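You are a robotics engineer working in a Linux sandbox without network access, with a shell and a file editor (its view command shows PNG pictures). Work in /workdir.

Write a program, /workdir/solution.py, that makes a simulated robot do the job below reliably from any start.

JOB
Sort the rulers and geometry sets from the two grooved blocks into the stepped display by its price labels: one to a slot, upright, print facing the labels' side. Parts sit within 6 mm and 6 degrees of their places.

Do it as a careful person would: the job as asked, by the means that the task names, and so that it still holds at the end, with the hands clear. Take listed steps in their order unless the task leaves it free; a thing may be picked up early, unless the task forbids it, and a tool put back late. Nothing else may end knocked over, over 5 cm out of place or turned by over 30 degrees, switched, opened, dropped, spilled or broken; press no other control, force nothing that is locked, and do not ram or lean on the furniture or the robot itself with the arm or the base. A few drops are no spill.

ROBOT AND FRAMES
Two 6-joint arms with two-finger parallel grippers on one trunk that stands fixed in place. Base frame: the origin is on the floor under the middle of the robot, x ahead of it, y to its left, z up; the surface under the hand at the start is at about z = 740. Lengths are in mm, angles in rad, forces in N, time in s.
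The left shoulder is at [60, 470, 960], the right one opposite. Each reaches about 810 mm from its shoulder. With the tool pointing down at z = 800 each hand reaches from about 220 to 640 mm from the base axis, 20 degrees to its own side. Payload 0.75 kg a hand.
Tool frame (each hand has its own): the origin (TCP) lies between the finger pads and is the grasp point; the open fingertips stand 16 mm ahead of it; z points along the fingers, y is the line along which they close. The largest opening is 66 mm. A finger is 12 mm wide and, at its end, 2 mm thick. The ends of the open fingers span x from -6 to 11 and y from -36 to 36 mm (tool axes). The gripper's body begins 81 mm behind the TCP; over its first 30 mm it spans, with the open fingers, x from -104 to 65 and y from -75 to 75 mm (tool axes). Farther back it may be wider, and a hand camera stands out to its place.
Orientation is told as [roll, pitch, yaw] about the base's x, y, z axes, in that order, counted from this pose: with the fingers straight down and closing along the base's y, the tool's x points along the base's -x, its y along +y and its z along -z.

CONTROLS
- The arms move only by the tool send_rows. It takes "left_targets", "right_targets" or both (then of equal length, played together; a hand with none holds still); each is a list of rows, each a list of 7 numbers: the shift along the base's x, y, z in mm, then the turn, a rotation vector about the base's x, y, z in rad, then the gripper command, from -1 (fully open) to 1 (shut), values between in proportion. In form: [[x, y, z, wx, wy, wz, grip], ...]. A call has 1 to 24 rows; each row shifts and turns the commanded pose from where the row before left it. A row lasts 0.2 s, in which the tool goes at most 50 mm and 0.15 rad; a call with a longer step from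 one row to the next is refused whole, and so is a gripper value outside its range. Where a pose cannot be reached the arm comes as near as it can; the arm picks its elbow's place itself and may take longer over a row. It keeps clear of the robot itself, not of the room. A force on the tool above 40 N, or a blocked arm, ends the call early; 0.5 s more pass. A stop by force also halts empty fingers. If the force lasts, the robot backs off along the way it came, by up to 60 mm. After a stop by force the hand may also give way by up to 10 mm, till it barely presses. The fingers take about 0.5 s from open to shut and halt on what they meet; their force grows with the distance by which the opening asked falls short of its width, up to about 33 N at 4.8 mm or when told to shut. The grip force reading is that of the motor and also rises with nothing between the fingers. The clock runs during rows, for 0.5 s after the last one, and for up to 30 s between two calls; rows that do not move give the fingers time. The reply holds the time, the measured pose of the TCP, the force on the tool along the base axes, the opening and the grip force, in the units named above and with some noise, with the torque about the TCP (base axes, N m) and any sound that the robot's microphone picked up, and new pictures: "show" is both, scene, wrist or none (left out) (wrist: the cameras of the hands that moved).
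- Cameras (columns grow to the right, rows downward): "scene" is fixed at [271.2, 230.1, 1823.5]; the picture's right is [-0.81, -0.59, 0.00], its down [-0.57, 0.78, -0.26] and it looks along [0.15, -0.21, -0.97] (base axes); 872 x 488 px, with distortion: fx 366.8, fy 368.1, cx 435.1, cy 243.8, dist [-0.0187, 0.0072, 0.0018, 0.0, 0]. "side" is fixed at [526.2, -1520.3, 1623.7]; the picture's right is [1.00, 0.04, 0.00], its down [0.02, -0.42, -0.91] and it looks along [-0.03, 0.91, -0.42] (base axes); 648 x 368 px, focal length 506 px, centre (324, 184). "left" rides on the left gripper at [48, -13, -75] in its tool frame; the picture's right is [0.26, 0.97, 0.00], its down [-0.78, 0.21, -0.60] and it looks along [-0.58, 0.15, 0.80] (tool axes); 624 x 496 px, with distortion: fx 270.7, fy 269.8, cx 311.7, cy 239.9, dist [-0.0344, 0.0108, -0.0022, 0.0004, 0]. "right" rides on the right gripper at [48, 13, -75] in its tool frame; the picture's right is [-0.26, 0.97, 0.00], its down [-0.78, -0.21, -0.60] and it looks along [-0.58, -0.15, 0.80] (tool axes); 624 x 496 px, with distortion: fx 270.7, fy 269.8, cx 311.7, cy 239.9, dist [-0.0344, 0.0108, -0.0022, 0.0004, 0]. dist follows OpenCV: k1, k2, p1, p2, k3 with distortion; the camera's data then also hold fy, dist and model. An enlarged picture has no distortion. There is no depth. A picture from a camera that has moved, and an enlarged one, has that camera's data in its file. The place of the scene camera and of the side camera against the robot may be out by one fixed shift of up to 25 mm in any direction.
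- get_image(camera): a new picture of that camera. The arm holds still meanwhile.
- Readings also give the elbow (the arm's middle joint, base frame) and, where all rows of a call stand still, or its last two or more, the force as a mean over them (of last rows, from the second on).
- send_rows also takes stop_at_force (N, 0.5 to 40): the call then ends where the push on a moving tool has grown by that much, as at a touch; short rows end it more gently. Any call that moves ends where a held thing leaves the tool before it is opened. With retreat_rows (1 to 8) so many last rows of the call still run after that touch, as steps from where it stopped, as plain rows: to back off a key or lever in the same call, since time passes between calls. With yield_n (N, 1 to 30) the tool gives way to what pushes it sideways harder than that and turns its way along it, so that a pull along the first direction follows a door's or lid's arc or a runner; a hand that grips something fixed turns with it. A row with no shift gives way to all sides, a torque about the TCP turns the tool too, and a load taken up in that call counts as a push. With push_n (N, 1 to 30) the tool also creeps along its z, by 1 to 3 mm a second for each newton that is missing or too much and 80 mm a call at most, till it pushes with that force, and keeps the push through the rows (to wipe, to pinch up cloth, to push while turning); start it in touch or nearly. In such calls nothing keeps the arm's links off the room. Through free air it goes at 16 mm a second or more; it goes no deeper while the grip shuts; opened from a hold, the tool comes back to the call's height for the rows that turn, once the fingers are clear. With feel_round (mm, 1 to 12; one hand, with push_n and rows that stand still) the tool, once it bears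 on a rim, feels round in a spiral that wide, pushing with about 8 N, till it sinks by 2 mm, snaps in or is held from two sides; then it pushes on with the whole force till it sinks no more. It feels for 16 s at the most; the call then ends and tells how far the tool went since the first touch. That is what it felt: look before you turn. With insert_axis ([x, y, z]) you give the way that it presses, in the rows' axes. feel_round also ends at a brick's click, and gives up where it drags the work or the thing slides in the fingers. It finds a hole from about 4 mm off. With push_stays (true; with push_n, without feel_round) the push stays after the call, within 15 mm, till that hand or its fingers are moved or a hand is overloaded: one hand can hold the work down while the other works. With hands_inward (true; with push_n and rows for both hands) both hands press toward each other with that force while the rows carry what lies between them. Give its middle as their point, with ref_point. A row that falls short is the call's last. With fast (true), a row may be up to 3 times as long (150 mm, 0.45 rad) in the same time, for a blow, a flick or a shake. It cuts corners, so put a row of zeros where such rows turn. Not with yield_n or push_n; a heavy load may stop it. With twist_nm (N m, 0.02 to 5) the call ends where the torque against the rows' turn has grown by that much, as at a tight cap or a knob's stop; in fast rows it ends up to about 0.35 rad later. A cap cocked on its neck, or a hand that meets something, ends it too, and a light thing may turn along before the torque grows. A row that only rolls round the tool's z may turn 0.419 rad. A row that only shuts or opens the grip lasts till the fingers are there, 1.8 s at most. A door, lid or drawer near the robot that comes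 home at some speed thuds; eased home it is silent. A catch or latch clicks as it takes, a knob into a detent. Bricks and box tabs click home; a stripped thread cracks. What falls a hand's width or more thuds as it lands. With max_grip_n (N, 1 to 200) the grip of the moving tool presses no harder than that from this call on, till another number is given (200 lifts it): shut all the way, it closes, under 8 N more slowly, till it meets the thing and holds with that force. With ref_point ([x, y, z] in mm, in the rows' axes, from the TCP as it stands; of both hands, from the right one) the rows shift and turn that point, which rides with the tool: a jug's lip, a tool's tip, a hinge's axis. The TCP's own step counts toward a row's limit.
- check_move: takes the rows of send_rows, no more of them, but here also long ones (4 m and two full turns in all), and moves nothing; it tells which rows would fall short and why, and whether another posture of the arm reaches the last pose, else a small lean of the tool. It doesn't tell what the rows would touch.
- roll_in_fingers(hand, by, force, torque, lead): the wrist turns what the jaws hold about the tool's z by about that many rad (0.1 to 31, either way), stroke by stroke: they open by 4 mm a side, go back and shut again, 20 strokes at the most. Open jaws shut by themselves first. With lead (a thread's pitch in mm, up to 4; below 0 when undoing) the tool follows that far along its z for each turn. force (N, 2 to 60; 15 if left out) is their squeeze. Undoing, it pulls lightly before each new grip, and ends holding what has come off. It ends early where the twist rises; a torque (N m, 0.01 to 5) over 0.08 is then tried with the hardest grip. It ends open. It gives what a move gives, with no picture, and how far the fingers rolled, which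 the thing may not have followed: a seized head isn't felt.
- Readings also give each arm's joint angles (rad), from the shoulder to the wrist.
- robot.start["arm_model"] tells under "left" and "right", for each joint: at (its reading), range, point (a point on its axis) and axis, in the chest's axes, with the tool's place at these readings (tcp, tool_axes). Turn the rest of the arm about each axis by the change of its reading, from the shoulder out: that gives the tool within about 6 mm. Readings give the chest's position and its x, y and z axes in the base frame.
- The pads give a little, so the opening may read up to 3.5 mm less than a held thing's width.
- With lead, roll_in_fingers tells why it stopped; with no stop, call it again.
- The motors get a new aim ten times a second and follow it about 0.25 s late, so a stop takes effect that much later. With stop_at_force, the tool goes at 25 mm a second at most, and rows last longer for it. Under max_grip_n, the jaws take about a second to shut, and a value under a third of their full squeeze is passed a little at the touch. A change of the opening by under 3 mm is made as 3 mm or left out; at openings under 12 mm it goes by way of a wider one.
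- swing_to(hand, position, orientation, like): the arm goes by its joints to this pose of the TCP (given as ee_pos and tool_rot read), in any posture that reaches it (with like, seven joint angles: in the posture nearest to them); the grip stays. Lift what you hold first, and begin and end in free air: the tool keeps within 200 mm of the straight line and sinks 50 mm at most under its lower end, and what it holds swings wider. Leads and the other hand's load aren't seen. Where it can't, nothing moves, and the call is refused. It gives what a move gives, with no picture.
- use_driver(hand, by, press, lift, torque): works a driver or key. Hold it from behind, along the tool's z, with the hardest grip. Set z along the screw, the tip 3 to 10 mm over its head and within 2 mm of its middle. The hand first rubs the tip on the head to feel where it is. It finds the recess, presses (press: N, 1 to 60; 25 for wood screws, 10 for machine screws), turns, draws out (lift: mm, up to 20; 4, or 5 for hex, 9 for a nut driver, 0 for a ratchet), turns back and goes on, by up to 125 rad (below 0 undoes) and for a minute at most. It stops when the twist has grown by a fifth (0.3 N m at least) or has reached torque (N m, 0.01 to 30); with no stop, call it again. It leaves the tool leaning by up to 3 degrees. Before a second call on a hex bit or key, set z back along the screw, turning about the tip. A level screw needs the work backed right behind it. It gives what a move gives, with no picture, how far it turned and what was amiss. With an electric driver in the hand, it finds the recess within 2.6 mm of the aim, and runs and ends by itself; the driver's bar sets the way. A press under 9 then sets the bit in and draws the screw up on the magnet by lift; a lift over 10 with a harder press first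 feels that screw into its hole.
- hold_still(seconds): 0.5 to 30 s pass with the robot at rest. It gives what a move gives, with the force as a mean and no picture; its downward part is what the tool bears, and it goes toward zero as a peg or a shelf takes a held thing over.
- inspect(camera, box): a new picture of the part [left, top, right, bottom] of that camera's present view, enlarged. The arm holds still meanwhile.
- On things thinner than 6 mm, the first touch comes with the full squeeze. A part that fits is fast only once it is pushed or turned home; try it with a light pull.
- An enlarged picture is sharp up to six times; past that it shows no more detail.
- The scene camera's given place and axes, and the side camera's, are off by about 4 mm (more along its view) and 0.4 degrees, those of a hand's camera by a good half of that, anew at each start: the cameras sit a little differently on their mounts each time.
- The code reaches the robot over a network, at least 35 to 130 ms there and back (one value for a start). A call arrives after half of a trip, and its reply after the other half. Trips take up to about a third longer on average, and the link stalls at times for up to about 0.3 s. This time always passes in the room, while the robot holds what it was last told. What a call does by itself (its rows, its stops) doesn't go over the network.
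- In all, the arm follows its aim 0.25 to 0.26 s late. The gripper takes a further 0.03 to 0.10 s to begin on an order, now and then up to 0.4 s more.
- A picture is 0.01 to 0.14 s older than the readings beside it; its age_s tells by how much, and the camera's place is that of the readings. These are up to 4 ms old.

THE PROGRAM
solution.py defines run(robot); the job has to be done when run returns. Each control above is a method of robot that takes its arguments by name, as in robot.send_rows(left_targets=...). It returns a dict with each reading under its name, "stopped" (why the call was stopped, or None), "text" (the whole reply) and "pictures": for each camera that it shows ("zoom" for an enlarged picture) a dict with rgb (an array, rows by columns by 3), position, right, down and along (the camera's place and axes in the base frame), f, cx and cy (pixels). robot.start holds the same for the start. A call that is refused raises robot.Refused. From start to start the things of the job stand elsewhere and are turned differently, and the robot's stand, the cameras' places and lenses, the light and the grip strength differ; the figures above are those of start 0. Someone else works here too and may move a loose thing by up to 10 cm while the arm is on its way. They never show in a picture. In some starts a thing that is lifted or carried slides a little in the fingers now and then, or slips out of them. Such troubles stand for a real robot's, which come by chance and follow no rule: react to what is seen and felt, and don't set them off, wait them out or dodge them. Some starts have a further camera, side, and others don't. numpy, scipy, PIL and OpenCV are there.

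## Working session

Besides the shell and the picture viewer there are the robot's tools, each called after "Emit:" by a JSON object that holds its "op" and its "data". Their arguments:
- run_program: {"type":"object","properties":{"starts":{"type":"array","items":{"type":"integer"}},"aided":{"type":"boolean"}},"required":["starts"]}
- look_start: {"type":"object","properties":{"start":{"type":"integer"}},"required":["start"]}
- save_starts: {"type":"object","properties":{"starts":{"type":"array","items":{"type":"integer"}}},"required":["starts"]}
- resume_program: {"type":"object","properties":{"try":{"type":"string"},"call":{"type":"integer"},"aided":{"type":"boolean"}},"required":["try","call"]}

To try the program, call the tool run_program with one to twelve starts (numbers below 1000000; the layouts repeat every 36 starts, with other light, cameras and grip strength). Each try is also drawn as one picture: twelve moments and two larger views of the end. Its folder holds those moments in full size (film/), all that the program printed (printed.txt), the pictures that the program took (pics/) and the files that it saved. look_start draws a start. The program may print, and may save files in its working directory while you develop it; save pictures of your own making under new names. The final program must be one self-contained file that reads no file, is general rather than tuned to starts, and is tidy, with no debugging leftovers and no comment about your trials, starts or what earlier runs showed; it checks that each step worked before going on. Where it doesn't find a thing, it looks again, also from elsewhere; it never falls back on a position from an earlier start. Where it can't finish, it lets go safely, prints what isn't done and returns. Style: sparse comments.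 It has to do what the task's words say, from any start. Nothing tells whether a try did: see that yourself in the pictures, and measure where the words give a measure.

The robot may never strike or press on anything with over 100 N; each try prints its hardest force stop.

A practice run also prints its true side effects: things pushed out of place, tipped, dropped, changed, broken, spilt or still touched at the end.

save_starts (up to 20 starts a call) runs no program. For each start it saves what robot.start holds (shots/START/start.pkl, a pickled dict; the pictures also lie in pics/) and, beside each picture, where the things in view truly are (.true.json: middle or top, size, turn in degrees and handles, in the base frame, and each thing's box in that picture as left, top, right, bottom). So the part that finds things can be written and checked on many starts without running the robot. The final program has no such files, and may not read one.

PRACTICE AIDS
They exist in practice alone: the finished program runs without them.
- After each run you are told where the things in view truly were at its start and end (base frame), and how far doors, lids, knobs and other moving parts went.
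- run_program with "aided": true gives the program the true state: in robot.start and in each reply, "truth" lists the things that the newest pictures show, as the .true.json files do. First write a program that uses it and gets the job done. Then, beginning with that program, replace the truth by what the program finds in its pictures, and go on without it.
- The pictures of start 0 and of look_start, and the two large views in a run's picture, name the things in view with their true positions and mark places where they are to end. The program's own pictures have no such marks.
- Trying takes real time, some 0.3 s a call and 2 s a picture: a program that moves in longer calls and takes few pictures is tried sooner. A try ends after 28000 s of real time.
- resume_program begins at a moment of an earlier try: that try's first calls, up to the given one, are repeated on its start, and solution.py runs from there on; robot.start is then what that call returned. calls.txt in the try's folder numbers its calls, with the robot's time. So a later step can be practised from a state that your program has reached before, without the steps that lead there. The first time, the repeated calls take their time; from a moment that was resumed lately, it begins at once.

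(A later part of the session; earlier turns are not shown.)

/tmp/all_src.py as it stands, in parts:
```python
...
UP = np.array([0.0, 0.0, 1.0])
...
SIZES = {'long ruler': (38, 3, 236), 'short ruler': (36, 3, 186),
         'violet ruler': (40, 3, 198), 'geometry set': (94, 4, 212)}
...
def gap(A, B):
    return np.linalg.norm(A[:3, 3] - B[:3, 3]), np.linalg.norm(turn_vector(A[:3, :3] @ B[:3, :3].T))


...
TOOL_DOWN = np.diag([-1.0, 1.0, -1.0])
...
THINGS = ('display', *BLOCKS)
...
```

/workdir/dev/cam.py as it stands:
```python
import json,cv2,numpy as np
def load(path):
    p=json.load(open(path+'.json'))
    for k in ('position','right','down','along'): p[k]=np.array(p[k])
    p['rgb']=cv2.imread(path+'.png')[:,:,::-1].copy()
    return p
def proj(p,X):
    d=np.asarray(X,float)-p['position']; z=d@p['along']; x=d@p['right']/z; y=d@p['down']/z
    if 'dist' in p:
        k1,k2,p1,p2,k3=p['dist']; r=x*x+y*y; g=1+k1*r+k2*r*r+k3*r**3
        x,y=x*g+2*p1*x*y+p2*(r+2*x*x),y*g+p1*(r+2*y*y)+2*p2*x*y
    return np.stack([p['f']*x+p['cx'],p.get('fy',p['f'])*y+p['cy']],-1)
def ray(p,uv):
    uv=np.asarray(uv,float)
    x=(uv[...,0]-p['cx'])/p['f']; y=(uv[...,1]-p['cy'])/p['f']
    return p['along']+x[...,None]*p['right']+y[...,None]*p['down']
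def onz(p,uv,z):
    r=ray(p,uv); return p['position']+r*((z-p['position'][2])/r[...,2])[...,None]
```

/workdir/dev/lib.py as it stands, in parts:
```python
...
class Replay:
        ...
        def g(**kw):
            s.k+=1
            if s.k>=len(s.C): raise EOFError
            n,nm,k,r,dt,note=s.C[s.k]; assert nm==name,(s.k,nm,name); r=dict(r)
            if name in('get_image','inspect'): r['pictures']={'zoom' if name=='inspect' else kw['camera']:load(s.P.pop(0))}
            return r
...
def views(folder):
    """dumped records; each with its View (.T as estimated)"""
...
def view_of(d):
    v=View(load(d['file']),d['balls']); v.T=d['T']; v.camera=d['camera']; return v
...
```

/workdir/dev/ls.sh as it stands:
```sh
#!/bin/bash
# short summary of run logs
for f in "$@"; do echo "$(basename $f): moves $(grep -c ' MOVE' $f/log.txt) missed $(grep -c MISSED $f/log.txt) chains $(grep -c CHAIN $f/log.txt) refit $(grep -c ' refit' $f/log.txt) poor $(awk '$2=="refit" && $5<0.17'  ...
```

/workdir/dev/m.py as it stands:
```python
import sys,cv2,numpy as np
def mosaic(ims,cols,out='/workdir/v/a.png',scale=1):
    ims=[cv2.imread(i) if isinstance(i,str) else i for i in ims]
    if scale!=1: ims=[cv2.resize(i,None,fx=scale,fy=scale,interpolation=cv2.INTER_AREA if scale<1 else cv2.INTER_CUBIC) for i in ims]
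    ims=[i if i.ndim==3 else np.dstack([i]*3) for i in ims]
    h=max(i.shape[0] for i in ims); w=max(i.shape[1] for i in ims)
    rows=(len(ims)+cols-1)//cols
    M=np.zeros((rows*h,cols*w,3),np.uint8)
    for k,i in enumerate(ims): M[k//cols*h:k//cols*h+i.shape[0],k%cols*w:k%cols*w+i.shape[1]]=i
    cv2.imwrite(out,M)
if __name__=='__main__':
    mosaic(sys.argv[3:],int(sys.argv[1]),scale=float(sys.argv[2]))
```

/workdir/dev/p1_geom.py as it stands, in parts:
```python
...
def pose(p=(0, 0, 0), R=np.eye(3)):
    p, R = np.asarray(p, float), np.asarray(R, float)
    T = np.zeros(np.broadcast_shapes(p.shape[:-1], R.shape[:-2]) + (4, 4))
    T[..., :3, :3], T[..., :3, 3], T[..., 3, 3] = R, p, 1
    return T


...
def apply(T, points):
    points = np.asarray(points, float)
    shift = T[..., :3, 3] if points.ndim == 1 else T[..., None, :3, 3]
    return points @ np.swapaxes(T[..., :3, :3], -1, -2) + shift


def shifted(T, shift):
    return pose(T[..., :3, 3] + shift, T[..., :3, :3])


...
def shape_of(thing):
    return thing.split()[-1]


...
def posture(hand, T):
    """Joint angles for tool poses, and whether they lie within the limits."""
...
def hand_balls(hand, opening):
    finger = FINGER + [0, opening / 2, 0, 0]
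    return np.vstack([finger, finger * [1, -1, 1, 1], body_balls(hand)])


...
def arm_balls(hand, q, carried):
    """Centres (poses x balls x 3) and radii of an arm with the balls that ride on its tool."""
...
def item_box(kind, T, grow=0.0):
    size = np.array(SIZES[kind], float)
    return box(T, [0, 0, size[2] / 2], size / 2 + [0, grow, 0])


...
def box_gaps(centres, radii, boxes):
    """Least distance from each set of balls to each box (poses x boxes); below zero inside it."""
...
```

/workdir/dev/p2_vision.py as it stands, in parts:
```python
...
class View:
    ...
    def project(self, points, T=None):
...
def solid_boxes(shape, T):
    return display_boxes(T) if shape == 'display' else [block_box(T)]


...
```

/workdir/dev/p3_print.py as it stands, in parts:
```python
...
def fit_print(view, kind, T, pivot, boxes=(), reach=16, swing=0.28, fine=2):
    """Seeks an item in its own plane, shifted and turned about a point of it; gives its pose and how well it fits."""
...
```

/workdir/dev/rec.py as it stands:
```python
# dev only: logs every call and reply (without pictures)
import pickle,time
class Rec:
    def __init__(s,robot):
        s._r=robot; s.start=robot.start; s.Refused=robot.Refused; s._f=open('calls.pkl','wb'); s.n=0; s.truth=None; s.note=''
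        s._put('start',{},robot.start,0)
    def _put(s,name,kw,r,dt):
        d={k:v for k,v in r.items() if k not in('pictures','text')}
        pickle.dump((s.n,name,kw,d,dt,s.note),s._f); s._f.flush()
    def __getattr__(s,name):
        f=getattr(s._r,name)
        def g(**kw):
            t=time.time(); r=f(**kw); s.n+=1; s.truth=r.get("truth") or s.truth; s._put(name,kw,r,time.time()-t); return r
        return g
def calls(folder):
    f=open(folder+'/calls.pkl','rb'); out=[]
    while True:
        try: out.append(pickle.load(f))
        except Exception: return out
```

```bash
cd /workdir/dev; cat t35.py; ./ls.sh ../runs/020_*; ls ../runs/020_start50; grep -h -B3 -A3 "STOPPED\|TROUBLE" ../runs/020_*/log.txt | cut -c1-220 | head -80
```

```text
from lib import *
from rec import calls
# end state of a run against the slots
def end_state(folder):
    C=calls(folder); t=[c[3]['truth'] for c in C if c[3].get('truth')]
    last={}
    return t[-1]
for f in sys.argv[1:]:
    t=end_state(f); t=t['things'] if isinstance(t,dict) else t
    for x in t: print(x['name'],x['centre'],x.get('yaw'),x.get('tilt'))
020_start108: moves 14 missed 6 chains 30 refit 63 poor 0 nomatch 3 faces 33 shoves 2 trouble 1 stop 0
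020_start44: moves 14 missed 3 chains 29 refit 61 poor 0 nomatch 0 faces 30 shoves 1 trouble 0 stop 0
020_start45: moves 14 missed 5 chains 28 refit 65 poor 2 nomatch 0 faces 36 shoves 1 trouble 0 stop 0
020_start47: moves 14 missed 4 chains 28 refit 60 poor 1 nomatch 0 faces 29 shoves 1 trouble 0 stop 0
020_start50: moves 14 missed 6 chains 28 refit 65 poor 1 nomatch 0 faces 31 shoves 3 trouble 0 stop 1
020_start56: moves 14 missed 12 chains 29 refit 82 poor 2 nomatch 0 faces 40 shoves 0 trouble 0 stop 0
020_start57: moves 14 missed 5 chains 33 refit 68 poor 0 nomatch 0 faces 35 shoves 0 trouble 0 stop 0
020_start75: moves 14 missed 12 chains 29 refit 73 poor 0 nomatch 0 faces 33 shoves 2 trouble 0 stop 0
020_start86: moves 14 missed 4 chains 30 refit 64 poor 1 nomatch 0 faces 35 shoves 3 trouble 0 stop 0
020_start93: moves 14 missed 2 chains 30 refit 61 poor 0 nomatch 0 faces 31 shoves 0 trouble 0 stop 0
020_start95: moves 14 missed 1 chains 28 refit 64 poor 1 nomatch 0 faces 36 shoves 0 trouble 0 stop 0
020_start96: moves 14 missed 4 chains 29 refit 63 poor 0 nomatch 0 faces 31 shoves 0 trouble 0 stop 0
calls.pkl
calls.txt
film
film.png
log.txt
pics
printed.txt
solution.py
views.pkl
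501 match scene display False 1.3 (0.9523809523809523, 240)
502 surprise 71
502 match left display False 1.2 (0.9930555555555556, 143)
502 TROUBLE Moved('the display is not where it was') 
503 drive right 4 [ 0.6  4.  -1.1] [ -2.  18. -33.   6.  -8. -17.] -19 -29
505 drive right 35 [-1.8 -2.7 19.9] [-12.   6. -72.  21.  74.  22.] -24 -10
506 drive left 7 [ 1.5 -0.4 -2.9] [ 0.  6.  0. -4. -2. -4.] 19 20
--
92 wall 42.8
92 haul 0.0 [ 0.2  0.2 13.  10.  -8.8 -2.2] [20.2 12.1 -0.5]
93 haul 0.02 [  0.9   5.8  11.6  18.4 -16.4   5.3] [-33.8 -18.3  -3.5]
94 STOPPED stopped in row 2 (right hand): the force on the tool passed its limit at 40 N (the readings are from after the stop); the commanded pose is now the measured one [-1.3 -0.7 -0.2] 42.6
94 haul 0.02 [-0.  0.  0.  0. -0.  0.] [-1.3 -0.7 -0.2]
95 haul 0.03 [-1.   5.7 -0.1  6.6 -5.   3.7] [6.2 0.4 1.3]
96 haul 0.06 [-2.8 10.5 -0.3 10.5 -8.   5.8] [-13.4 -13.9   2.6]
```

```bash
cd /workdir/dev; awk '$1>=455 && $1<=530' ../runs/020_start108/log.txt | grep -v " drive " | cut -c1-200; grep -h "stands" ../runs/020_*/log.txt | awk '{print $3}' | sort -n | head -40 | tr '\n' ' '
```

```text
455 refit geometry set 0.46 [0. 0.] 0.0
455 truth geometry set [-3.6  4.5 -0.4] -66.0 90 {'foot_top_z': [781.0, 993.0]}
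463 stands 0.27 [-8.   0.3] 1.3
464 face right 633 -0.91 0.67
465 stands 0.37 [-8.   0.4] 0.7
466 face right 633 -1.0 0.71
467 stands 0.25 [-8.  -1.2] 1.5
468 face right 701 -0.88 0.75
468 MOVE long ruler 8 (0, 1) ['L-15/-18']
472 confirm left block ['scene']
473 surprise 0
473 match scene left block True 1.2 (0.9282051282051282, 181)
479 arrived 1.3008439394327873
480 grip left long ruler 1.6
491 CHAIN ['L-15/-18']
494 face right 677 -0.89 0.96
495 facing 0.64 0.48 0.02
495 refit long ruler 0.64 [1.5 1.5] 0.0
495 truth long ruler [-0.5  2.  -0.2] 25.0 67 {'foot_top_z': [940.0, 1160.0]}
495 CHAIN ['L-15/-18']
499 face right 522 -0.91 0.71
499 confirm display ['right', 'scene', 'left']
500 surprise 59
500 match right display False 1.2 (0.9277777777777778, 167)
501 surprise 41
501 match scene display False 1.3 (0.9523809523809523, 240)
502 surprise 71
502 match left display False 1.2 (0.9930555555555556, 143)
502 TROUBLE Moved('the display is not where it was') 
508 RELOCATED display [-2.8  9.   0.5  0.   0.   2. ]
508 surprise 0
508 match scene display True 4.3 (0.9900662251655629, 299)
508 calibrate right 170 1.8
510 surprise 0
510 match right display True 1.8 (0.9816849816849816, 268)
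510 calibrate right 156 1.0
510 CHAIN ['L-15/-18']
512 face right 676 -0.91 0.96
513 refit long ruler 0.63 [ 0.5 -0.5] 0.0
513 truth long ruler [-1.1  2.   0.4] 25.0 68 {'foot_top_z': [930.0, 1153.0]}
513 CHAIN ['L-15/-18']
516 face right 508 -0.91 0.71
516 confirm display ['right', 'scene', 'left']
517 surprise 1
517 match right display True 0.9 (0.9702970297029703, 196)
518 refit long ruler 0.64 [-0.5  0. ] 0.0
518 truth long ruler [-4.3  0.2 -0.3] -65.0 87 {'foot_top_z': [825.0, 1062.0]}
521 settle [ 1.6  0.1 11.2]
522 settle [-0.   0.2  6.7]
522 foot [-0.   0.2  6.7] 0.0
523 foot [ 0.3 -1.3  3.2] 0.0
524 foot [ 2.  -1.4 -1. ] 0.0
525 foot [ 6.5  0.4 -1.2] 3.8
526 foot [  5.2  -1.7 -10.2] 0.0
527 refit long ruler 0.58 [-5. -0.] 1.5
527 truth long ruler [-5.   0.5 -0.8] -65.0 90 {'foot_top_z': [796.0, 1032.0]}
527 foot [  0.2  -1.8 -10.3] 0.0
528 foot [ -1.   -2.2 -19.2] 0.0
529 foot [ -1.2  -2.4 -29.2] 0.0
530 foot [ -2.   -1.1 -37. ] 0.0
0.11 0.12 0.13 0.15 0.15 0.17 0.17 0.18 0.19 0.2 0.23 0.23 0.24 0.25 0.25 0.27 0.27 0.27 0.28 0.3 0.3 0.31 0.31 0.32 0.33 0.33 0.33 0.33 0.34 0.34 0.35 0.35 0.36 0.36 0.36 0.36 0.37 0.37 0.37 0.37 
```

```bash
cd /workdir/dev; for s in 108 86; do grep -n "stands\|MOVE" ../runs/020_start$s/log.txt | cut -c1-120; done; grep -h "RELOC\|SHOVE" ../runs/020_*/log.txt | cut -c1-170
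```

```text
214:146 MOVE geometry set 7 (3, 3) ['R30/-18', 'L-90/-18f']
298:215 stands 0.44 [-1. -0.] 0.2
299:215 MOVE long ruler 2 (0, 0) ['L-30/-18']
370:267 stands 0.68 [-1.  0.] 0.2
371:267 MOVE short ruler 0 (1, 3) ['L-30/-18']
451:318 stands 0.69 [-1. -2.] 0.2
452:318 MOVE short ruler 5 (1, 1) ['R-90/-95', 'L-15/-18']
532:382 stands 0.69 [-1.5 -2. ] 0.1
533:382 MOVE geometry set 12 (3, 2) ['R75/-55f', 'L-75/-18f']
645:463 stands 0.27 [-8.   0.3] 1.3
648:465 stands 0.37 [-8.   0.4] 0.7
651:467 stands 0.25 [-8.  -1.2] 1.5
654:468 MOVE long ruler 8 (0, 1) ['L-15/-18']
757:537 stands 0.58 [-0.   0.5] 0.1
759:537 MOVE geometry set 4 (3, 1) ['L-60/-18']
823:581 stands 0.48 [-0.   0.5] 0.1
824:581 MOVE short ruler 6 (1, 2) ['L-15/-18f']
927:652 stands 0.65 [-1.  -0.5] 0.4
928:652 MOVE violet ruler 3 (2, 3) ['L-45/-18f']
1002:704 stands 0.47 [-0.5 -0. ] 0.1
1003:704 MOVE long ruler 1 (0, 3) ['R-15/-18', 'L-75/-95f']
1092:775 stands 0.68 [-1.  -1.5] 0.1
1093:775 MOVE violet ruler 7 (2, 1) ['L-30/-18']
1177:833 stands 0.5 [-0.5  1. ] 0.1
1178:833 MOVE short ruler 5 (1, 0) ['R90/-55f', 'L-15/-18f']
1263:898 stands 0.72 [ 0.5 -0.5] 0.1
1264:898 MOVE violet ruler 2 (2, 2) ['R75/-95f', 'L-45/-18']
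1370:980 stands 0.37 [-0.5 -0.5] 0.1
1371:980 MOVE long ruler 0 (0, 2) ['R75/-95f', 'L-90/-18f']
1472:1053 stands 0.65 [-0.5  0.5] 0.4
247:176 MOVE geometry set 11 (3, 2) ['L-30/-18f', 'R60/-18f']
352:253 stands 0.37 [-0.   0.5] 0.1
353:253 MOVE geometry set 6 (3, 1) ['R-0/-18f', 'L-90/-55']
441:324 stands 0.43 [-0.  -0.5] 0.1
442:324 MOVE violet ruler 4 (2, 3) ['L-75/-18f']
519:379 stands 0.5 [-0.5  1.5] 0.0
520:379 MOVE violet ruler 1 (2, 2) ['R45/-18', 'L-75/-55']
605:441 stands 0.56 [-1.   0.5] 0.1
606:441 MOVE short ruler 5 (1, 2) ['L-30/-18']
675:489 stands 0.59 [-2.  0.] 0.3
676:489 MOVE long ruler 7 (0, 0) ['L-0/-18f']
741:533 stands 0.59 [-1.5  1. ] 0.1
742:533 MOVE short ruler 2 (1, 3) ['R30/-18f', 'L-75/-55']
868:620 stands 0.45 [-0.  -1.5] 0.4
869:620 MOVE long ruler 9 (0, 3) ['L-60/-18']
937:670 stands 0.61 [-0.5  0. ] 0.3
938:670 MOVE violet ruler 13 (2, 1) ['L-30/-18']
1030:734 stands 0.48 [0. 0.] 0.1
1031:734 MOVE short ruler 8 (1, 1) ['L-15/-18f']
1102:782 stands 0.65 [ 0.5 -0.5] 0.1
1103:782 MOVE long ruler 0 (0, 2) ['R30/-18', 'L-90/-95']
1196:854 stands 0.69 [-1.5 -0. ] 0.2
1197:854 MOVE long ruler 3 (0, 1) ['R45/-18f', 'L-90/-95']
1283:921 stands 0.67 [-1.   1.5] 0.9
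1284:921 MOVE short ruler 12 (1, 0) ['R-0/-18', 'L90/-214', 'R-90/-95f', 'L-15/-18f']
1416:1030 stands 0.62 [0. 0.] 0.2
1417:1030 MOVE geometry set 10 (3, 3) ['R75/-55f']
1481:1074 stands 0.2 [-7.9  1.8] 2.2
1484:1076 stands 0.19 [-7.9  1.8] 2.2
1487:1078 stands 0.25 [-8.   1.9] 0.6
73 SHOVE display left [633.1 192.1 830. ] [-71.8  17.9   0. ] [-24.8   6.4   0.    0.    0.   15.4]
110 RELOCATED display [-1.3  2.2  0.4  0.   0.  -0.7]
112 SHOVE display left [573.9 167.5 830. ] [-29.1   7.5   0. ] [-13.1   5.1   0.    0.    0.    6.6]
144 RELOCATED display [ 1.1  2.2 -0.2  0.   0.   0.3]
508 RELOCATED display [-2.8  9.   0.5  0.   0.   2. ]
80 SHOVE display left [615.4 132.2 830. ] [-49.5  21.6   0. ] [-34.3   8.2   0.    0.    0.   11.1]
119 RELOCATED display [ 1.1 -0.5 -0.5  0.   0.   0.9]
79 SHOVE display left [612.6 190.8 830. ] [-64.1  36.9   0. ] [-27.3  23.1   0.    0.    0.   16. ]
117 RELOCATED display [ 0.3  1.6 -0.5  0.   0.  -0.3]
79 SHOVE display left [632.6 215.5 830. ] [-71.8  17.8   0. ] [-30.9  -4.8   0.    0.    0.   14.9]
116 RELOCATED display [-1.4  3.3  0.1  0.   0.  -0.6]
75 SHOVE display right [602.5 -75.7 830. ] [-2.  29.9  0. ] [-5.2 29.   0.   0.   0.   1.4]
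109 RELOCATED display [-0.6  1.1  0.2  0.   0.   0.3]
109 SHOVE display right [593.6 -84.3 830. ] [17.9  1.7  0. ] [ 6.5 -0.8  0.   0.   0.   3.7]
136 RELOCATED display [ 0.9  0.  -0.3  0.   0.  -0.3]
136 SHOVE display left [645.9 253.2 830. ] [-73.1 -11.6   0. ] [-34.4 -26.9   0.    0.    0.   13.3]
174 RELOCATED display [-2.2  3.6  0.1  0.   0.  -0.7]
139 SHOVE display right [435.6   2.2 830. ] [-50.6  54.    0. ] [-25.5  13.7   0.    0.    0.  -15.1]
175 RELOCATED display [-2.  -1.   0.4  0.   0.   0.1]
177 SHOVE display left [385.  53. 830.] [-9.8 40.8  0. ] [-0.6 15.1  0.   0.   0.  -8.7]
211 RELOCATED display [-1.   0.3 -0.3  0.   0.  -0.1]
80 SHOVE display right [602.6 -74.6 830. ] [-2.  29.9  0. ] [-5.3 29.   0.   0.   0.   1.4]
114 RELOCATED display [ 0.1  0.9 -0.4  0.   0.   0.2]
116 SHOVE display right [593.4 -87.3 830. ] [16.9  6.2  0. ] [5.5 3.8 0.  0.  0.  3.7]
141 RELOCATED display [ 0.8  0.1  0.3  0.   0.  -0.4]
143 SHOVE display left [647.8 252.2 830. ] [-58.7 -25.6   0. ] [-32.6 -37.    0.    0.    0.    9.1]
176 RELOCATED display [-0.5  2.6 -0.5  0.   0.  -0.2]
```

```bash
cd /workdir/dev; awk '$1>=420 && $1<=468' ../runs/020_start108/log.txt | cut -c1-200; echo; awk '$1>=1046' ../runs/020_start86/log.txt | cut -c1-200
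```

```text
420 drive right 2 [2.  0.3 0.7] [-3.  1.  1.  6. -7. -5.] -20 -17
421 drive right 2 [-0.1 -0.1  1. ] [ 0. -3.  2.  3. -5.  0.] -19 -19
421 CHAIN ['L-75/-18f']
422 drive left 13 [ -2.7   1.  -14.2] [ -3.   9.  15.  -8.  18. -14.] 19 34
423 drive right 20 [-4.1 -5.6 -2.8] [  4. -19.  33.   5. -13. -25.] 19 20
423 face right 694 -0.98 0.96
423 confirm display ['right', 'scene']
424 surprise 0
424 match right display True 1.1 (0.9545454545454546, 126)
425 refit geometry set 0.49 [0. 0.] 0.0
425 truth geometry set [-4.2  3.6  0.3] -68.0 91 {'foot_top_z': [825.0, 1040.0]}
426 drive left 2 [ 0.9 -1.2  3.8] [  1.   3. -17. -14.   2.  19.] -16 6
427 drive left 2 [ 0.9 -1.4  3.1] [  1.   4. -15.  -7.  -0.   5.] -19 -14
428 drive left 1 [-0.7 -0.1  3.2] [  2.  -7.   5.   7.  -5. -11.] -19 -25
429 drive left 2 [-1.2  0.6  3.1] [  1. -10.  13.  17.  -4. -15.] 19 12
429 settle [ 0.3 -0.9 13.3]
430 drive left 2 [-0.6  1.3  1.6] [-1. -8.  9.  2. -1. -4.] 19 26
430 settle [-1.4  0.3  8.6]
431 drive left 2 [-1.9 -0.7  0.5] [  2.  -5.   8.  10.  -1. -13.] 24 31
431 settle [ 0.3 -1.6  6.6]
432 drive left 2 [-0.2  0.6 -4.9] [-1.  4.  6.  5.  3. -4.] 24 33
432 settle [-1.7 -1.2  0.4]
433 drive left 2 [ 1.6 -0.9  4.2] [ -1.   5. -23. -23.   5.  27.] -19 16
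433 settle [1.9 1.2 9.4]
434 drive left 2 [ 1.5 -0.4  7.8] [ -0.  -3. -13.  -4.  -3.   3.] -19 -24
434 settle [ 3.3  3.2 12.8]
434 foot [ 3.3  3.2 12.8] 0.0
435 drive left 2 [-1.4  0.4 -1.4] [  1.  -5.  12.   8.  -1. -14.] 19 5
435 foot [1.9 2.6 7.4] 0.0
436 drive left 2 [-0.4  1.2 -3.5] [  1.  -5.  18.  13. -10.  -8.] 19 17
436 foot [-0.3  1.7 -0.4] 0.0
437 drive left 2 [0.3 0.3 3.6] [-1. -4.  0. 13.  1. -7.] 20 33
437 foot [ 1.3  1.7 -0.4] 4.0
438 drive left 2 [ 0.1 -0.1  3.9] [-0. -3. -5. -6.  1. 10.] 24 41
438 foot [ 2.2  1.6 -0.3] 8.1
439 MISSED [ 1.3  0.2 -0.6] [0. 0.]
440 drive left 2 [ 0.4 -1.  -2.8] [  1.   9. -18. -43.   6.  34.] -19 1
441 drive left 2 [0.5 0.  1.1] [-1.  1. -5. -3.  2.  8.] -19 -4
442 refit geometry set 0.53 [1.  1.6] 0.1
442 truth geometry set [-4.1  4.3  0.3] -65.0 90 {'foot_top_z': [842.0, 1056.0]}
443 drive left 2 [-1.1  0.   9.8] [  1. -14.   4.  20.  -3. -20.] 19 29
444 drive left 1 [-1.7  0.2  8. ] [  1. -13.   0.  -8.   3.   4.] 24 32
445 drive left 1 [0.  0.1 2.9] [-1. -1. -5. -1.  5.  5.] 24 32
446 drive left 2 [0.1 0.8 0.1] [  0.  -5.   9.  10.  -7. -11.] 24 21
446 settle [-0.4 -0.  10.2]
447 drive left 2 [-0.4 -0.2  1. ] [  1.  -3.   5.  12.  -4. -15.] 23 29
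447 settle [ 1.  -0.6  8.2]
447 foot [ 1.  -0.6  8.2] 0.0
448 drive left 2 [ 0.3  0.9 -2.5] [-0. -0.  4. -9. -2. 10.] 24 24
448 foot [-1.2 -0.4  1.4] 0.0
449 drive left 2 [-0.1 -0.4 -2. ] [ 0.  4. -0.  4.  2. -4.] 24 26
449 foot [-1.  -1.1 -4.6] 0.0
450 drive left 2 [ 0.   0.6 -1.1] [ 0. -2.  6.  2. -4. -2.] 22 23
450 foot [-1.4 -0.8 -8.2] 0.0
451 refit geometry set 0.51 [ 0. -1.] 0.0
451 truth geometry set [-4.4  3.4  0.2] -66.0 90 {'foot_top_z': [812.0, 1025.0]}
451 foot [-1.4 -0.8 -9.2] 0.0
452 drive left 2 [-1.   0.9  0.2] [ 0. -6.  9. -1. -1.  0.] 24 24
452 foot [ -2.4  -1.6 -17.1] 0.0
453 drive left 2 [-0.   0.8 -3.9] [ -2.   3.   8.  18.   2. -16.] 24 27
453 foot [ -1.8  -1.9 -29.1] 0.0
454 drive left 2 [-0.7  0.8 -3.4] [ -0.  -0.  11.  14.   0. -13.] 22 28
454 foot [ -2.1  -2.4 -40.6] 0.0
455 refit geometry set 0.46 [0. 0.] 0.0
455 truth geometry set [-3.6  4.5 -0.4] -66.0 90 {'foot_top_z': [781.0, 993.0]}
457 drive left 2 [-1.9  0.4 -7.7] [  2.   3.   9. -19.  -4.  23.] -19 -33
458 drive left 2 [-1.1 -0.5 -3.8] [  2.   3.   6.  10.   0. -11.] -23 -36
459 drive left 2 [-4.9 -4.5 -5. ] [9. 6. 3. 1. 3. 1.] -24 -42
460 drive left 1 [3.8 6.1 4.5] [-11.  -9.   4.  -3.   3.   1.] -24 -31
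461 drive left 1 [1.7 3.6 4.9] [ -5. -11.   6.  -1.  -2.   3.] 19 22
462 drive left 1 [-1.1 -0.3  0.4] [  1.  -3.  -0. -14.  -0.  11.] 23 30
463 stands 0.27 [-8.   0.3] 1.3
464 drive right 10 [-0.9  2.6  0.5] [  1.  -3. -11.  41. -24. -18.] -19 -13
464 face right 633 -0.91 0.67
465 stands 0.37 [-8.   0.4] 0.7
466 drive right 9 [ 0.5 -1.4 -2.2] [ -7.  -3.  17. -24.  -8.   4.] 19 23
466 face right 633 -1.0 0.71
467 stands 0.25 [-8.  -1.2] 1.5
468 drive right 19 [1.2 1.  9.3] [-11. -44.  11. -10. -46. -18.] -19 -20
468 face right 701 -0.88 0.75
468 MOVE long ruler 8 (0, 1) ['L-15/-18']

1046 drive right 2 [-0.2  0.1 -0.2] [ 0. -3.  6. -0. -5. -1.] -24 -33
1047 drive right 2 [ 0.1 -0.5 -0.3] [-1.  3. -5. -3.  3. 11.] -22 -29
1048 drive right 2 [-0.2  0.2  2.8] [ 0. -5. -1. -2.  1.  9.] -24 -30
1049 drive right 2 [ 0.5  0.3 -2.5] [ 0.  9. -6.  1.  3.  6.] -21 -29
1049 CHAIN ['R75/-55f']
1050 drive right 20 [3.  4.3 3. ] [  1.  20. -47. -22.   5.  25.] -24 -21
1051 drive left 23 [ 3.  -0.8 12.4] [  5.  17. -43.  33.  32.  45.] -19 -20
1051 face left 204 0.68 0.96
1052 facing 0.65 0.15 0.02
1052 refit geometry set 0.65 [-1. -3.] 0.0
1052 truth geometry set [-2.1 -3.2 -0.9] -57.0 86 {'foot_top_z': [981.0, 1194.0]}
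1052 CHAIN ['R75/-55f']
1053 drive right 18 [-0.2 -3.4 -2.4] [ -6.  -6.  19.   6.   4. -15.] 19 23
1055 drive left 27 [ -2.2  -1.6 -13.2] [  3.  19.   1.  13.   7. -26.] 19 29
1055 face left 518 -0.87 0.46
1055 confirm display ['scene']
1056 surprise 0
1056 match scene display True 1.2 (1.0, 167)
1057 refit geometry set 0.27 [0.5 2.5] 0.0
1057 truth geometry set [-4.6 -1.  -0.1] -87.0 89 {'foot_top_z': [850.0, 1062.0]}
1058 drive right 2 [-0.1  1.  -1. ] [ 2.  1.  1.  1. -3. -0.] 19 17
1059 drive right 2 [-0.9  0.2 -4.4] [ 1. -0. 12. -1. -2. -3.] 19 16
1059 settle [ 0.4 -2.2  5.5]
1060 drive right 2 [-0.4 -1.  -1. ] [-1. -2.  6. -0.  2. -1.] 19 22
1060 settle [ 1.2 -1.   6. ]
1061 drive right 2 [-0.8  0.   0.5] [ 0. -2.  1.  0.  3. -3.] 22 26
1061 settle [-0.1 -0.6  6.6]
1061 foot [-0.1 -0.6  6.6] 0.0
1062 drive right 2 [-0.6  0.1 -1.9] [  0.  -3.  14.   6.  -4. -16.] 24 20
1062 foot [-0.6 -0.5  0.8] 0.0
1063 drive right 2 [-0.1 -0.3 -6.3] [  0.   1.  17.   1.  -7. -10.] 22 19
1063 foot [ 0.3 -1.4 -9.7] 0.0
1064 refit geometry set 0.23 [-0.5 -0.5] 0.0
1064 truth geometry set [-3.4 -0.3  0.2] -87.0 91 {'foot_top_z': [827.0, 1039.0]}
1064 foot [ -0.2  -1.4 -10.2] 0.0
1065 drive right 2 [-0.2 -1.   1.8] [-2. -6.  9.  6. -1. -3.] 20 26
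1065 foot [  0.1  -0.8 -16.2] 0.0
1066 drive right 2 [-0.1  0.2  1.6] [ 1. -6.  7.  2. -5.  1.] 24 24
1066 foot [ -0.3  -0.3 -22.6] 0.0
1067 drive right 2 [-0.8  0.3  0.1] [  1.  -5.  13.  10.  -3. -16.] 24 28
1067 foot [ -1.6  -0.1 -30.1] 0.0
1068 drive right 2 [ 0.4 -0.8 -2.4] [-1.  1.  6.  2. -3. -0.] 24 27
1068 foot [  0.2  -0.6 -40.5] 0.0
1069 refit geometry set 0.13 [-11.6   1.7] 3.4
1069 truth geometry set [-4.2  0.2  0.5] -87.0 90 {'foot_top_z': [797.0, 1009.0]}
1071 drive right 2 [ 2.6  1.  -0.6] [  0.  16. -29.  -3.   2.  20.] -19 -28
1072 drive right 2 [-1.6 -0.5  0.2] [  0. -13.  23.   2.  -6. -12.] -24 -26
1073 drive right 2 [-1.3 -1.  -3.3] [-2.  1. 11.  5.  3. -4.] -19 -28
1074 stands 0.2 [-7.9  1.8] 2.2
1075 drive left 7 [ 0.7 -2.6  3.6] [ -0.   5. -18.  -7.  -5. -11.] -19 -28
1075 face left 451 -0.85 0.42
1076 stands 0.19 [-7.9  1.8] 2.2
1077 drive left 16 [ 0.7  5.8 -2.1] [-5. -9. 23. -0. -3.  6.] 19 25
1077 face left 472 -0.91 0.33
1078 stands 0.25 [-8.   1.9] 0.6
1079 drive left 23 [-0.6  0.8 -2.3] [  0.   8. -22.  24.  10. -18.] 24 30
1079 face left 424 -0.99 0.33
1080 drive left 24 [ 1.8 -3.3 17.1] [ -7.  25. -78.   5.  60.  38.] -19 -17
1081 drive right 21 [-2.1  1.  18.5] [ 14.  10. -71.  -6.  58. -18.] -19 -15
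```

```bash
cd /workdir/dev; cat t38.py; python t38.py ../runs/020_start108 453 464 left | cut -c1-220; cat ov.py
```

```text
from lib import *
from rec import calls
f,a,b,h=sys.argv[1],int(sys.argv[2]),int(sys.argv[3]),sys.argv[4]
for n,name,kw,r,dt,note in calls(f)[a:b+1]:
    if name!='send_rows': print(n,name); continue
    rows=np.array(list(kw.values())[0]); print(n,list(kw)[0][0],len(rows),rows[:,:3].sum(0).round(1),(rows[:,3:6].sum(0)*1e3).round(),round(rows[-1,6],2),'|',np.array(r[h+'_ee_pos']),np.array(r[h+'_tool_rot']),r[h+'_opening'],r[h+'_gripper_force'],np.array(r[h+'_force']),'STOP' if r['stopped'] else '')
453 l 2 [ -0.4   0.2 -12.2] [ 2.  6. -1.] 1.0 | [581.1 -22.9 987. ] [-0.05  1.3   1.9 ] 3.0 32.9 [ 3.6 -4.5  5.3] 
454 l 2 [ -1.9  -2.  -11. ] [2. 0. 0.] 1.0 | [580.7 -22.9 975.7] [-0.05  1.3   1.9 ] 3.0 33.4 [ 5.6 -1.9  5.3] 
455 inspect
456 l 2 [0. 0. 0.] [0. 0. 0.] 0.58 | [580.8 -23.  975.5] [-0.05  1.31  1.9 ] 13.9 0.1 [ 5.3 -5.2  1. ] 
457 l 2 [-5.3 16.1 29.8] [-24. -27.  -0.] 0.58 | [573.6 -10.2 971.6] [-0.    1.29  1.95] 13.9 0.1 [ 19.9 -15.   -5.8] 
458 l 2 [-4.6 12.9  7.4] [-10. -12.  -1.] 0.58 | [569.2   1.4 979.3] [-0.04  1.31  1.91] 13.9 0.1 [ 20.4 -16.7  -6.3] 
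459 l 2 [-4.9 13.4  5.4] [-1. -0.  2.] 0.58 | [560.1   9.8 981.8] [-0.02  1.3   1.92] 13.9 0.2 [ 21.8 -18.8  -7.2] 
460 l 1 [6.5 4.3 8.1] [ -2. -19.  14.] 0.58 | [568.8  20.4 991.3] [-0.07  1.31  1.9 ] 13.9 0.0 [ 4.  -1.8 -8.1] 
461 l 1 [ -2.6  -6.8 -30. ] [20. 39. -7.] 0.58 | [566.7  17.9 991.7] [-0.06  1.31  1.9 ] 13.9 0.1 [-4.2  4.5  2.7] 
462 l 1 [-2.9 -4.1 -4.5] [  0.   4. -13.] 0.58 | [563.9  14.  987.2] [-0.05  1.3   1.89] 13.9 0.1 [-16.9  10.5   2.3] 
463 inspect
464 r 10 [130.5  -4.5  -3.1] [-554.  -20.  573.] -0.03 | [563.7  13.4 987.7] [-0.06  1.31  1.89] 13.9 0.0 [-12.    7.9   3.1] 
from lib import *
def overlay(d,which=None,scale=1):
    v=view_of(d); im=np.ascontiguousarray(np.clip(v.rgb[...,::-1]*1.2,0,255).astype(np.uint8))
    for kind,holder,T,slot in d['items']:
        if which is None and holder not in HANDS: continue
        w,_,h=SIZES[kind]; p=v.project(apply(T,[[-w/2,0,0],[w/2,0,0],[w/2,0,h],[-w/2,0,h]]))
        for q in p: cv2.circle(im,tuple(int(x) for x in q),3,(0,0,255),1)
        for a,b in zip(p,np.roll(p,1,0)):
            for f in np.linspace(0,1,14): q=a+(b-a)*f; cv2.circle(im,tuple(int(x) for x in q),1,(0,255,255),-1)
    for s in SLOTS:
        m=slot_mouth(s); l,w=COLUMNS[s[0]][1:]
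        for q in v.project(apply(d['things']['display'],m+[[-l,-w,0],[l,-w,0],[l,w,0],[-l,w,0]])): cv2.circle(im,tuple(int(x) for x in q),1,(0,255,0),-1)
    cv2.putText(im,f"{d['n']} {d['camera']} {d['caller']}",(2,14),0,.5,(0,255,255)); return im
def sheet(ims,cols=3,w=624):
    ims=[cv2.resize(i,(w,w*496//624)) for i in ims]; ims+=[0*ims[0]]*(-len(ims)%cols)
    cv2.imwrite('/workdir/v/a.png',np.vstack([np.hstack(ims[k:k+cols]) for k in range(0,len(ims),cols)]))
if __name__=='__main__':
    ims=[]
    for a in sys.argv[1:]:
        f,ns=a.split(':'); V=views('/workdir/runs/'+f)
        for n in ns.split(','): ims.append(overlay(min(V,key=lambda d:abs(d['n']-int(n)))))
    sheet(ims,min(3,len(ims)))
```

```bash
cd /workdir/dev; cat > t48.py <<'E'
from lib import *
from rec import calls
# clearance of a hand from the standing items over some calls; the calibration is taken from the nearest picture
f,a,b,h=sys.argv[1],int(sys.argv[2]),int(sys.argv[3]),sys.argv[4]
C=calls(f); V=views(f); d=max((v for v in V if v['n']<=a),key=lambda v:v['n'])
def rd(n):
    while h+'_ee_pos' not in C[n][3]: n-=1
    r=C[n][3]; return pose(r[h+'_ee_pos'],Rotation.from_euler('xyz',r[h+'_tool_rot']).as_matrix()@TOOL_DOWN),r[h+'_opening']
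off=posture(h,d['tools'][h])[0]-posture(h,rd(d['n'])[0])[0]
I=[i for i in d['items']]; B=[item_box(k,T,0) for k,_,T,_ in I]
for n in range(a,b+1):
    T,o=rd(n); q=posture(h,T)[0]+off; c,r=arm_balls(h,q,hand_balls(h,o))
    G=np.array([box_gaps(c[:,k:k+1],r[k:k+1],B)[0] for k in range(len(r)-3)]); g=G.min(0)
    print(n,[(I[k][0],I[k][3],round(float(g[k]),1),int(G[:,k].argmin())) for k in np.argsort(g)[:3]])
E
python t48.py ../runs/020_start108 455 463 left; python ov.py 020_start108:455,463,465
```

```text
455 [('geometry set', None, -4.5, 0), ('short ruler', (1, 1), 10.7, 36), ('short ruler', (1, 3), 14.2, 37)]
456 [('geometry set', None, 0.9, 0), ('short ruler', (1, 1), 10.6, 36), ('short ruler', (1, 3), 14.2, 37)]
457 [('geometry set', None, -0.6, 13), ('short ruler', (1, 3), 7.8, 27), ('short ruler', (1, 1), 8.0, 36)]
458 [('geometry set', None, 4.6, 13), ('short ruler', (1, 3), 5.6, 27), ('short ruler', (1, 1), 9.8, 36)]
459 [('short ruler', (1, 3), 6.3, 26), ('short ruler', (1, 1), 9.5, 36), ('geometry set', None, 14.7, 13)]
460 [('short ruler', (1, 3), 12.1, 23), ('geometry set', None, 21.1, 0), ('short ruler', (1, 1), 21.2, 36)]
461 [('short ruler', (1, 3), 14.9, 23), ('short ruler', (1, 1), 17.9, 36), ('geometry set', None, 19.8, 0)]
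462 [('short ruler', (1, 3), 12.0, 27), ('short ruler', (1, 1), 14.7, 36), ('geometry set', None, 17.6, 13)]
463 [('short ruler', (1, 3), 12.0, 27), ('short ruler', (1, 1), 14.7, 36), ('geometry set', None, 17.6, 13)]
```

View /workdir/v/a.png

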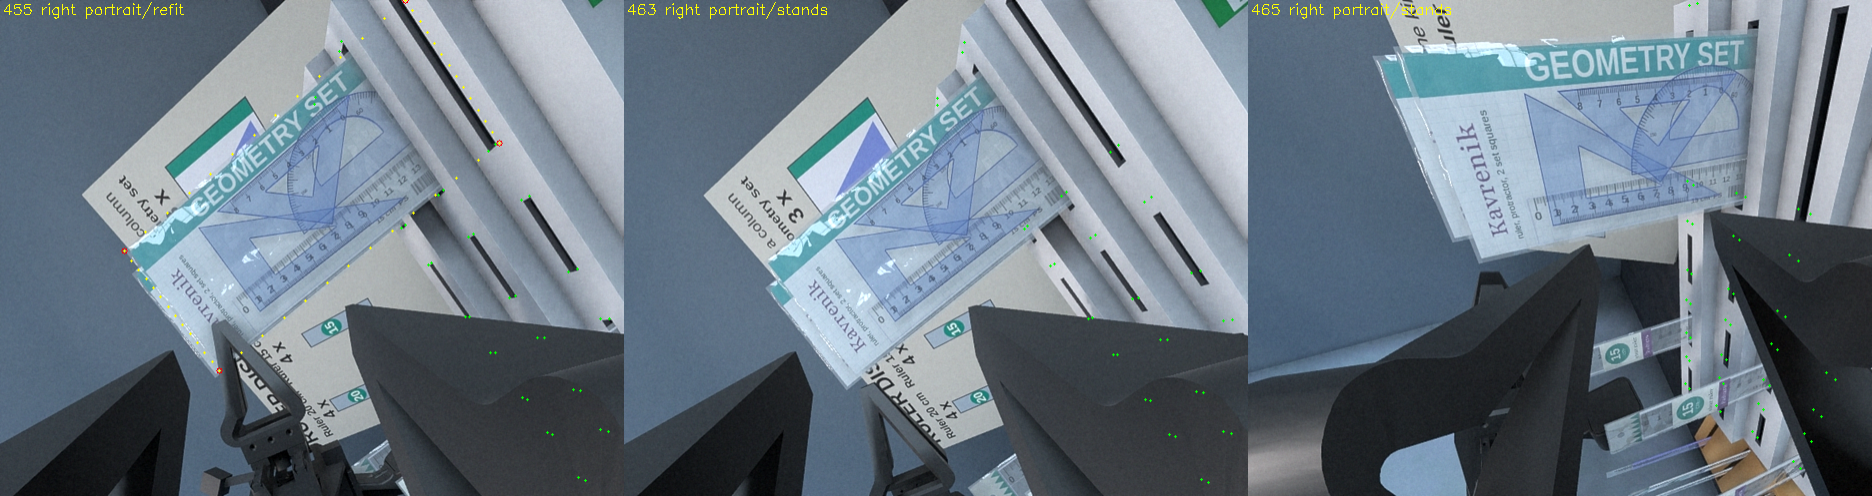

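```bash
cd /workdir/dev; cat > t49.py <<'E'
from lib import *
# the standing check: score at the right place, and with the item thought to be in an empty slot / too high
for f in sorted(glob.glob(sys.argv[1])):
    out=[]
    for d in views(f):
        if d['caller']!='portrait/stands': continue
        v=view_of(d); I=d['items']; c=v.T[:3,2]
        cand=[i for i in I if i[3] is not None]
        i=min(cand,key=lambda i:np.linalg.norm(v.project(apply(i[2],[0,0,SIZES[i[0]][2]/2]))-v.size/2))
        B=[item_box(k,T,1.) for k,_,T,_ in I if T is not i[2]]+[b for n in THINGS for b in solid_boxes(shape_of(n),d['things'][n])]
        a=fit_print(v,i[0],i[2],np.zeros(3),B,8,.06); b=fit_print(v,i[0],i[2],np.zeros(3),B,4,.042)
        w=fit_print(v,i[0],shifted(i[2],14*UP),np.zeros(3),B,4,.042)
        if a[1]<.25 or gap(a[0],i[2])[0]>5: print(f[-6:],d['n'],i[0],i[3],round(a[1],2),round(gap(a[0],i[2])[0],1),'|',round(b[1],2),round(gap(b[0],i[2])[0],1),'| wrong',round(w[1],2))
        out.append(w[1])
    print(f[-6:],'wrong max',np.round(sorted(out)[-4:],2))
E
OMP_NUM_THREADS=1 timeout 550 python t49.py '../runs/020_*'
```

```text
art108 463 geometry set (3, 3) 0.3 8.1 | 0.26 4.1 | wrong 0.17
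art108 465 short ruler (1, 3) 0.47 8.1 | 0.16 4.3 | wrong 0.15
art108 467 geometry set (3, 2) 0.25 8.1 | 0.15 4.1 | wrong 0.07
art108 wrong max [0.17 0.24 0.31 0.31]
tart44 377 violet ruler (2, 3) 0.08 4.0 | 0.09 3.4 | wrong 0.1
tart44 663 short ruler (1, 3) 0.17 4.0 | 0.17 3.2 | wrong 0.09
tart44 837 short ruler (1, 2) 0.19 10.0 | 0.14 4.0 | wrong 0.15
tart44 974 short ruler (1, 1) 0.18 7.0 | 0.18 4.1 | wrong 0.08
tart44 wrong max [0.18 0.19 0.26 0.27]
tart45 655 geometry set (3, 3) 0.18 3.2 | 0.18 3.2 | wrong 0.09
tart45 657 geometry set (3, 2) 0.15 11.3 | 0.08 4.0 | wrong 0.13
tart45 659 geometry set (3, 3) 0.2 1.1 | 0.21 1.6 | wrong 0.14
tart45 774 violet ruler (2, 3) 0.15 8.9 | 0.13 4.0 | wrong 0.12
tart45 776 violet ruler (2, 3) 0.13 3.2 | 0.12 2.2 | wrong 0.13
tart45 778 violet ruler (2, 3) 0.18 0.0 | 0.28 0.5 | wrong 0.27
tart45 852 short ruler (1, 1) 0.22 8.0 | 0.21 0.5 | wrong 0.11
tart45 wrong max [0.22 0.27 0.29 0.35]
tart47 504 short ruler (1, 2) 0.2 5.0 | 0.19 3.0 | wrong 0.08
tart47 663 geometry set (3, 3) 0.17 1.4 | 0.17 1.8 | wrong 0.14
tart47 746 violet ruler (2, 3) 0.12 6.0 | 0.14 4.3 | wrong 0.14
tart47 wrong max [0.2  0.25 0.28 0.37]
tart50 504 violet ruler (2, 3) 0.1 11.3 | 0.13 3.6 | wrong 0.12
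tart50 549 short ruler (1, 2) 0.17 4.0 | 0.17 4.0 | wrong 0.15
tart50 692 violet ruler (2, 2) 0.19 8.0 | 0.16 5.7 | wrong 0.16
tart50 735 short ruler (1, 3) 0.17 5.0 | 0.16 1.6 | wrong 0.1
tart50 981 geometry set (3, 3) 0.11 8.5 | 0.09 4.5 | wrong 0.08
tart50 1038 short ruler (1, 1) 0.22 7.3 | 0.21 4.5 | wrong 0.11
tart50 wrong max [0.15 0.15 0.16 0.38]
tart56 444 long ruler (0, 1) 0.16 5.1 | 0.15 1.4 | wrong 0.06
tart56 498 short ruler (1, 3) 0.1 2.7 | 0.09 2.9 | wrong 0.13
tart56 1100 geometry set (3, 3) 0.13 9.7 | 0.09 5.7 | wrong 0.08
tart56 wrong max [0.25 0.26 0.34 0.39]
tart57 310 geometry set (3, 1) 0.39 5.4 | 0.38 5.0 | wrong 0.3
tart57 517 short ruler (1, 0) 0.15 11.3 | 0.07 5.7 | wrong 0.07
tart57 586 violet ruler (2, 1) 0.09 1.4 | 0.09 4.0 | wrong 0.1
tart57 656 short ruler (1, 0) 0.1 9.7 | 0.08 5.3 | wrong 0.06
tart57 705 short ruler (1, 0) 0.09 10.3 | 0.06 4.3 | wrong 0.06
tart57 1024 violet ruler (2, 1) 0.08 11.3 | 0.1 5.7 | wrong 0.11
tart57 wrong max [0.25 0.3  0.3  0.51]
tart75 434 geometry set (3, 3) 0.23 1.1 | 0.23 1.1 | wrong 0.13
tart75 977 long ruler (0, 0) 0.11 8.9 | 0.07 5.7 | wrong 0.15
tart75 wrong max [0.23 0.25 0.28 0.28]
tart86 324 geometry set (3, 2) 0.21 0.7 | 0.21 1.1 | wrong 0.1
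tart86 734 violet ruler (2, 2) 0.16 11.3 | 0.14 4.3 | wrong 0.16
tart86 782 short ruler (1, 2) 0.22 2.0 | 0.22 0.5 | wrong 0.05
tart86 1030 short ruler (1, 1) 0.14 8.1 | 0.13 2.1 | wrong 0.07
tart86 1074 geometry set (3, 3) 0.2 8.1 | 0.19 2.9 | wrong 0.08
tart86 1076 geometry set (3, 3) 0.19 8.1 | 0.18 4.3 | wrong 0.07
tart86 1078 geometry set (3, 3) 0.25 8.2 | 0.2 4.7 | wrong 0.14
tart86 wrong max [0.16 0.18 0.31 0.35]
tart93 322 short ruler (1, 0) 0.19 1.0 | 0.18 1.1 | wrong 0.11
tart93 407 long ruler (0, 0) 0.2 10.0 | 0.15 4.5 | wrong 0.15
tart93 627 geometry set (3, 1) 0.18 4.9 | 0.17 4.5 | wrong 0.19
tart93 729 short ruler (1, 0) 0.11 8.3 | 0.07 5.7 | wrong 0.07
tart93 800 long ruler (0, 0) 0.16 1.8 | 0.12 3.2 | wrong 0.12
tart93 931 violet ruler (2, 1) 0.11 8.5 | 0.08 5.7 | wrong 0.1
tart93 wrong max [0.19 0.38 0.45 0.49]
tart95 265 geometry set (3, 3) 0.16 3.5 | 0.16 3.5 | wrong 0.05
tart95 435 short ruler (1, 3) 0.14 4.0 | 0.14 3.9 | wrong 0.14
tart95 621 violet ruler (2, 3) 0.11 9.2 | 0.08 0.5 | wrong 0.07
tart95 782 long ruler (0, 1) 0.15 9.2 | 0.11 4.0 | wrong 0.08
tart95 831 short ruler (1, 2) 0.21 8.2 | 0.2 4.5 | wrong 0.1
tart95 886 violet ruler (2, 2) 0.33 9.6 | 0.23 5.0 | wrong 0.22
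tart95 wrong max [0.14 0.15 0.22 0.32]
tart96 351 long ruler (0, 1) 0.13 8.8 | 0.1 5.0 | wrong 0.08
tart96 694 violet ruler (2, 3) 0.16 8.1 | 0.15 4.0 | wrong 0.16
tart96 wrong max [0.2  0.23 0.26 0.27]
```

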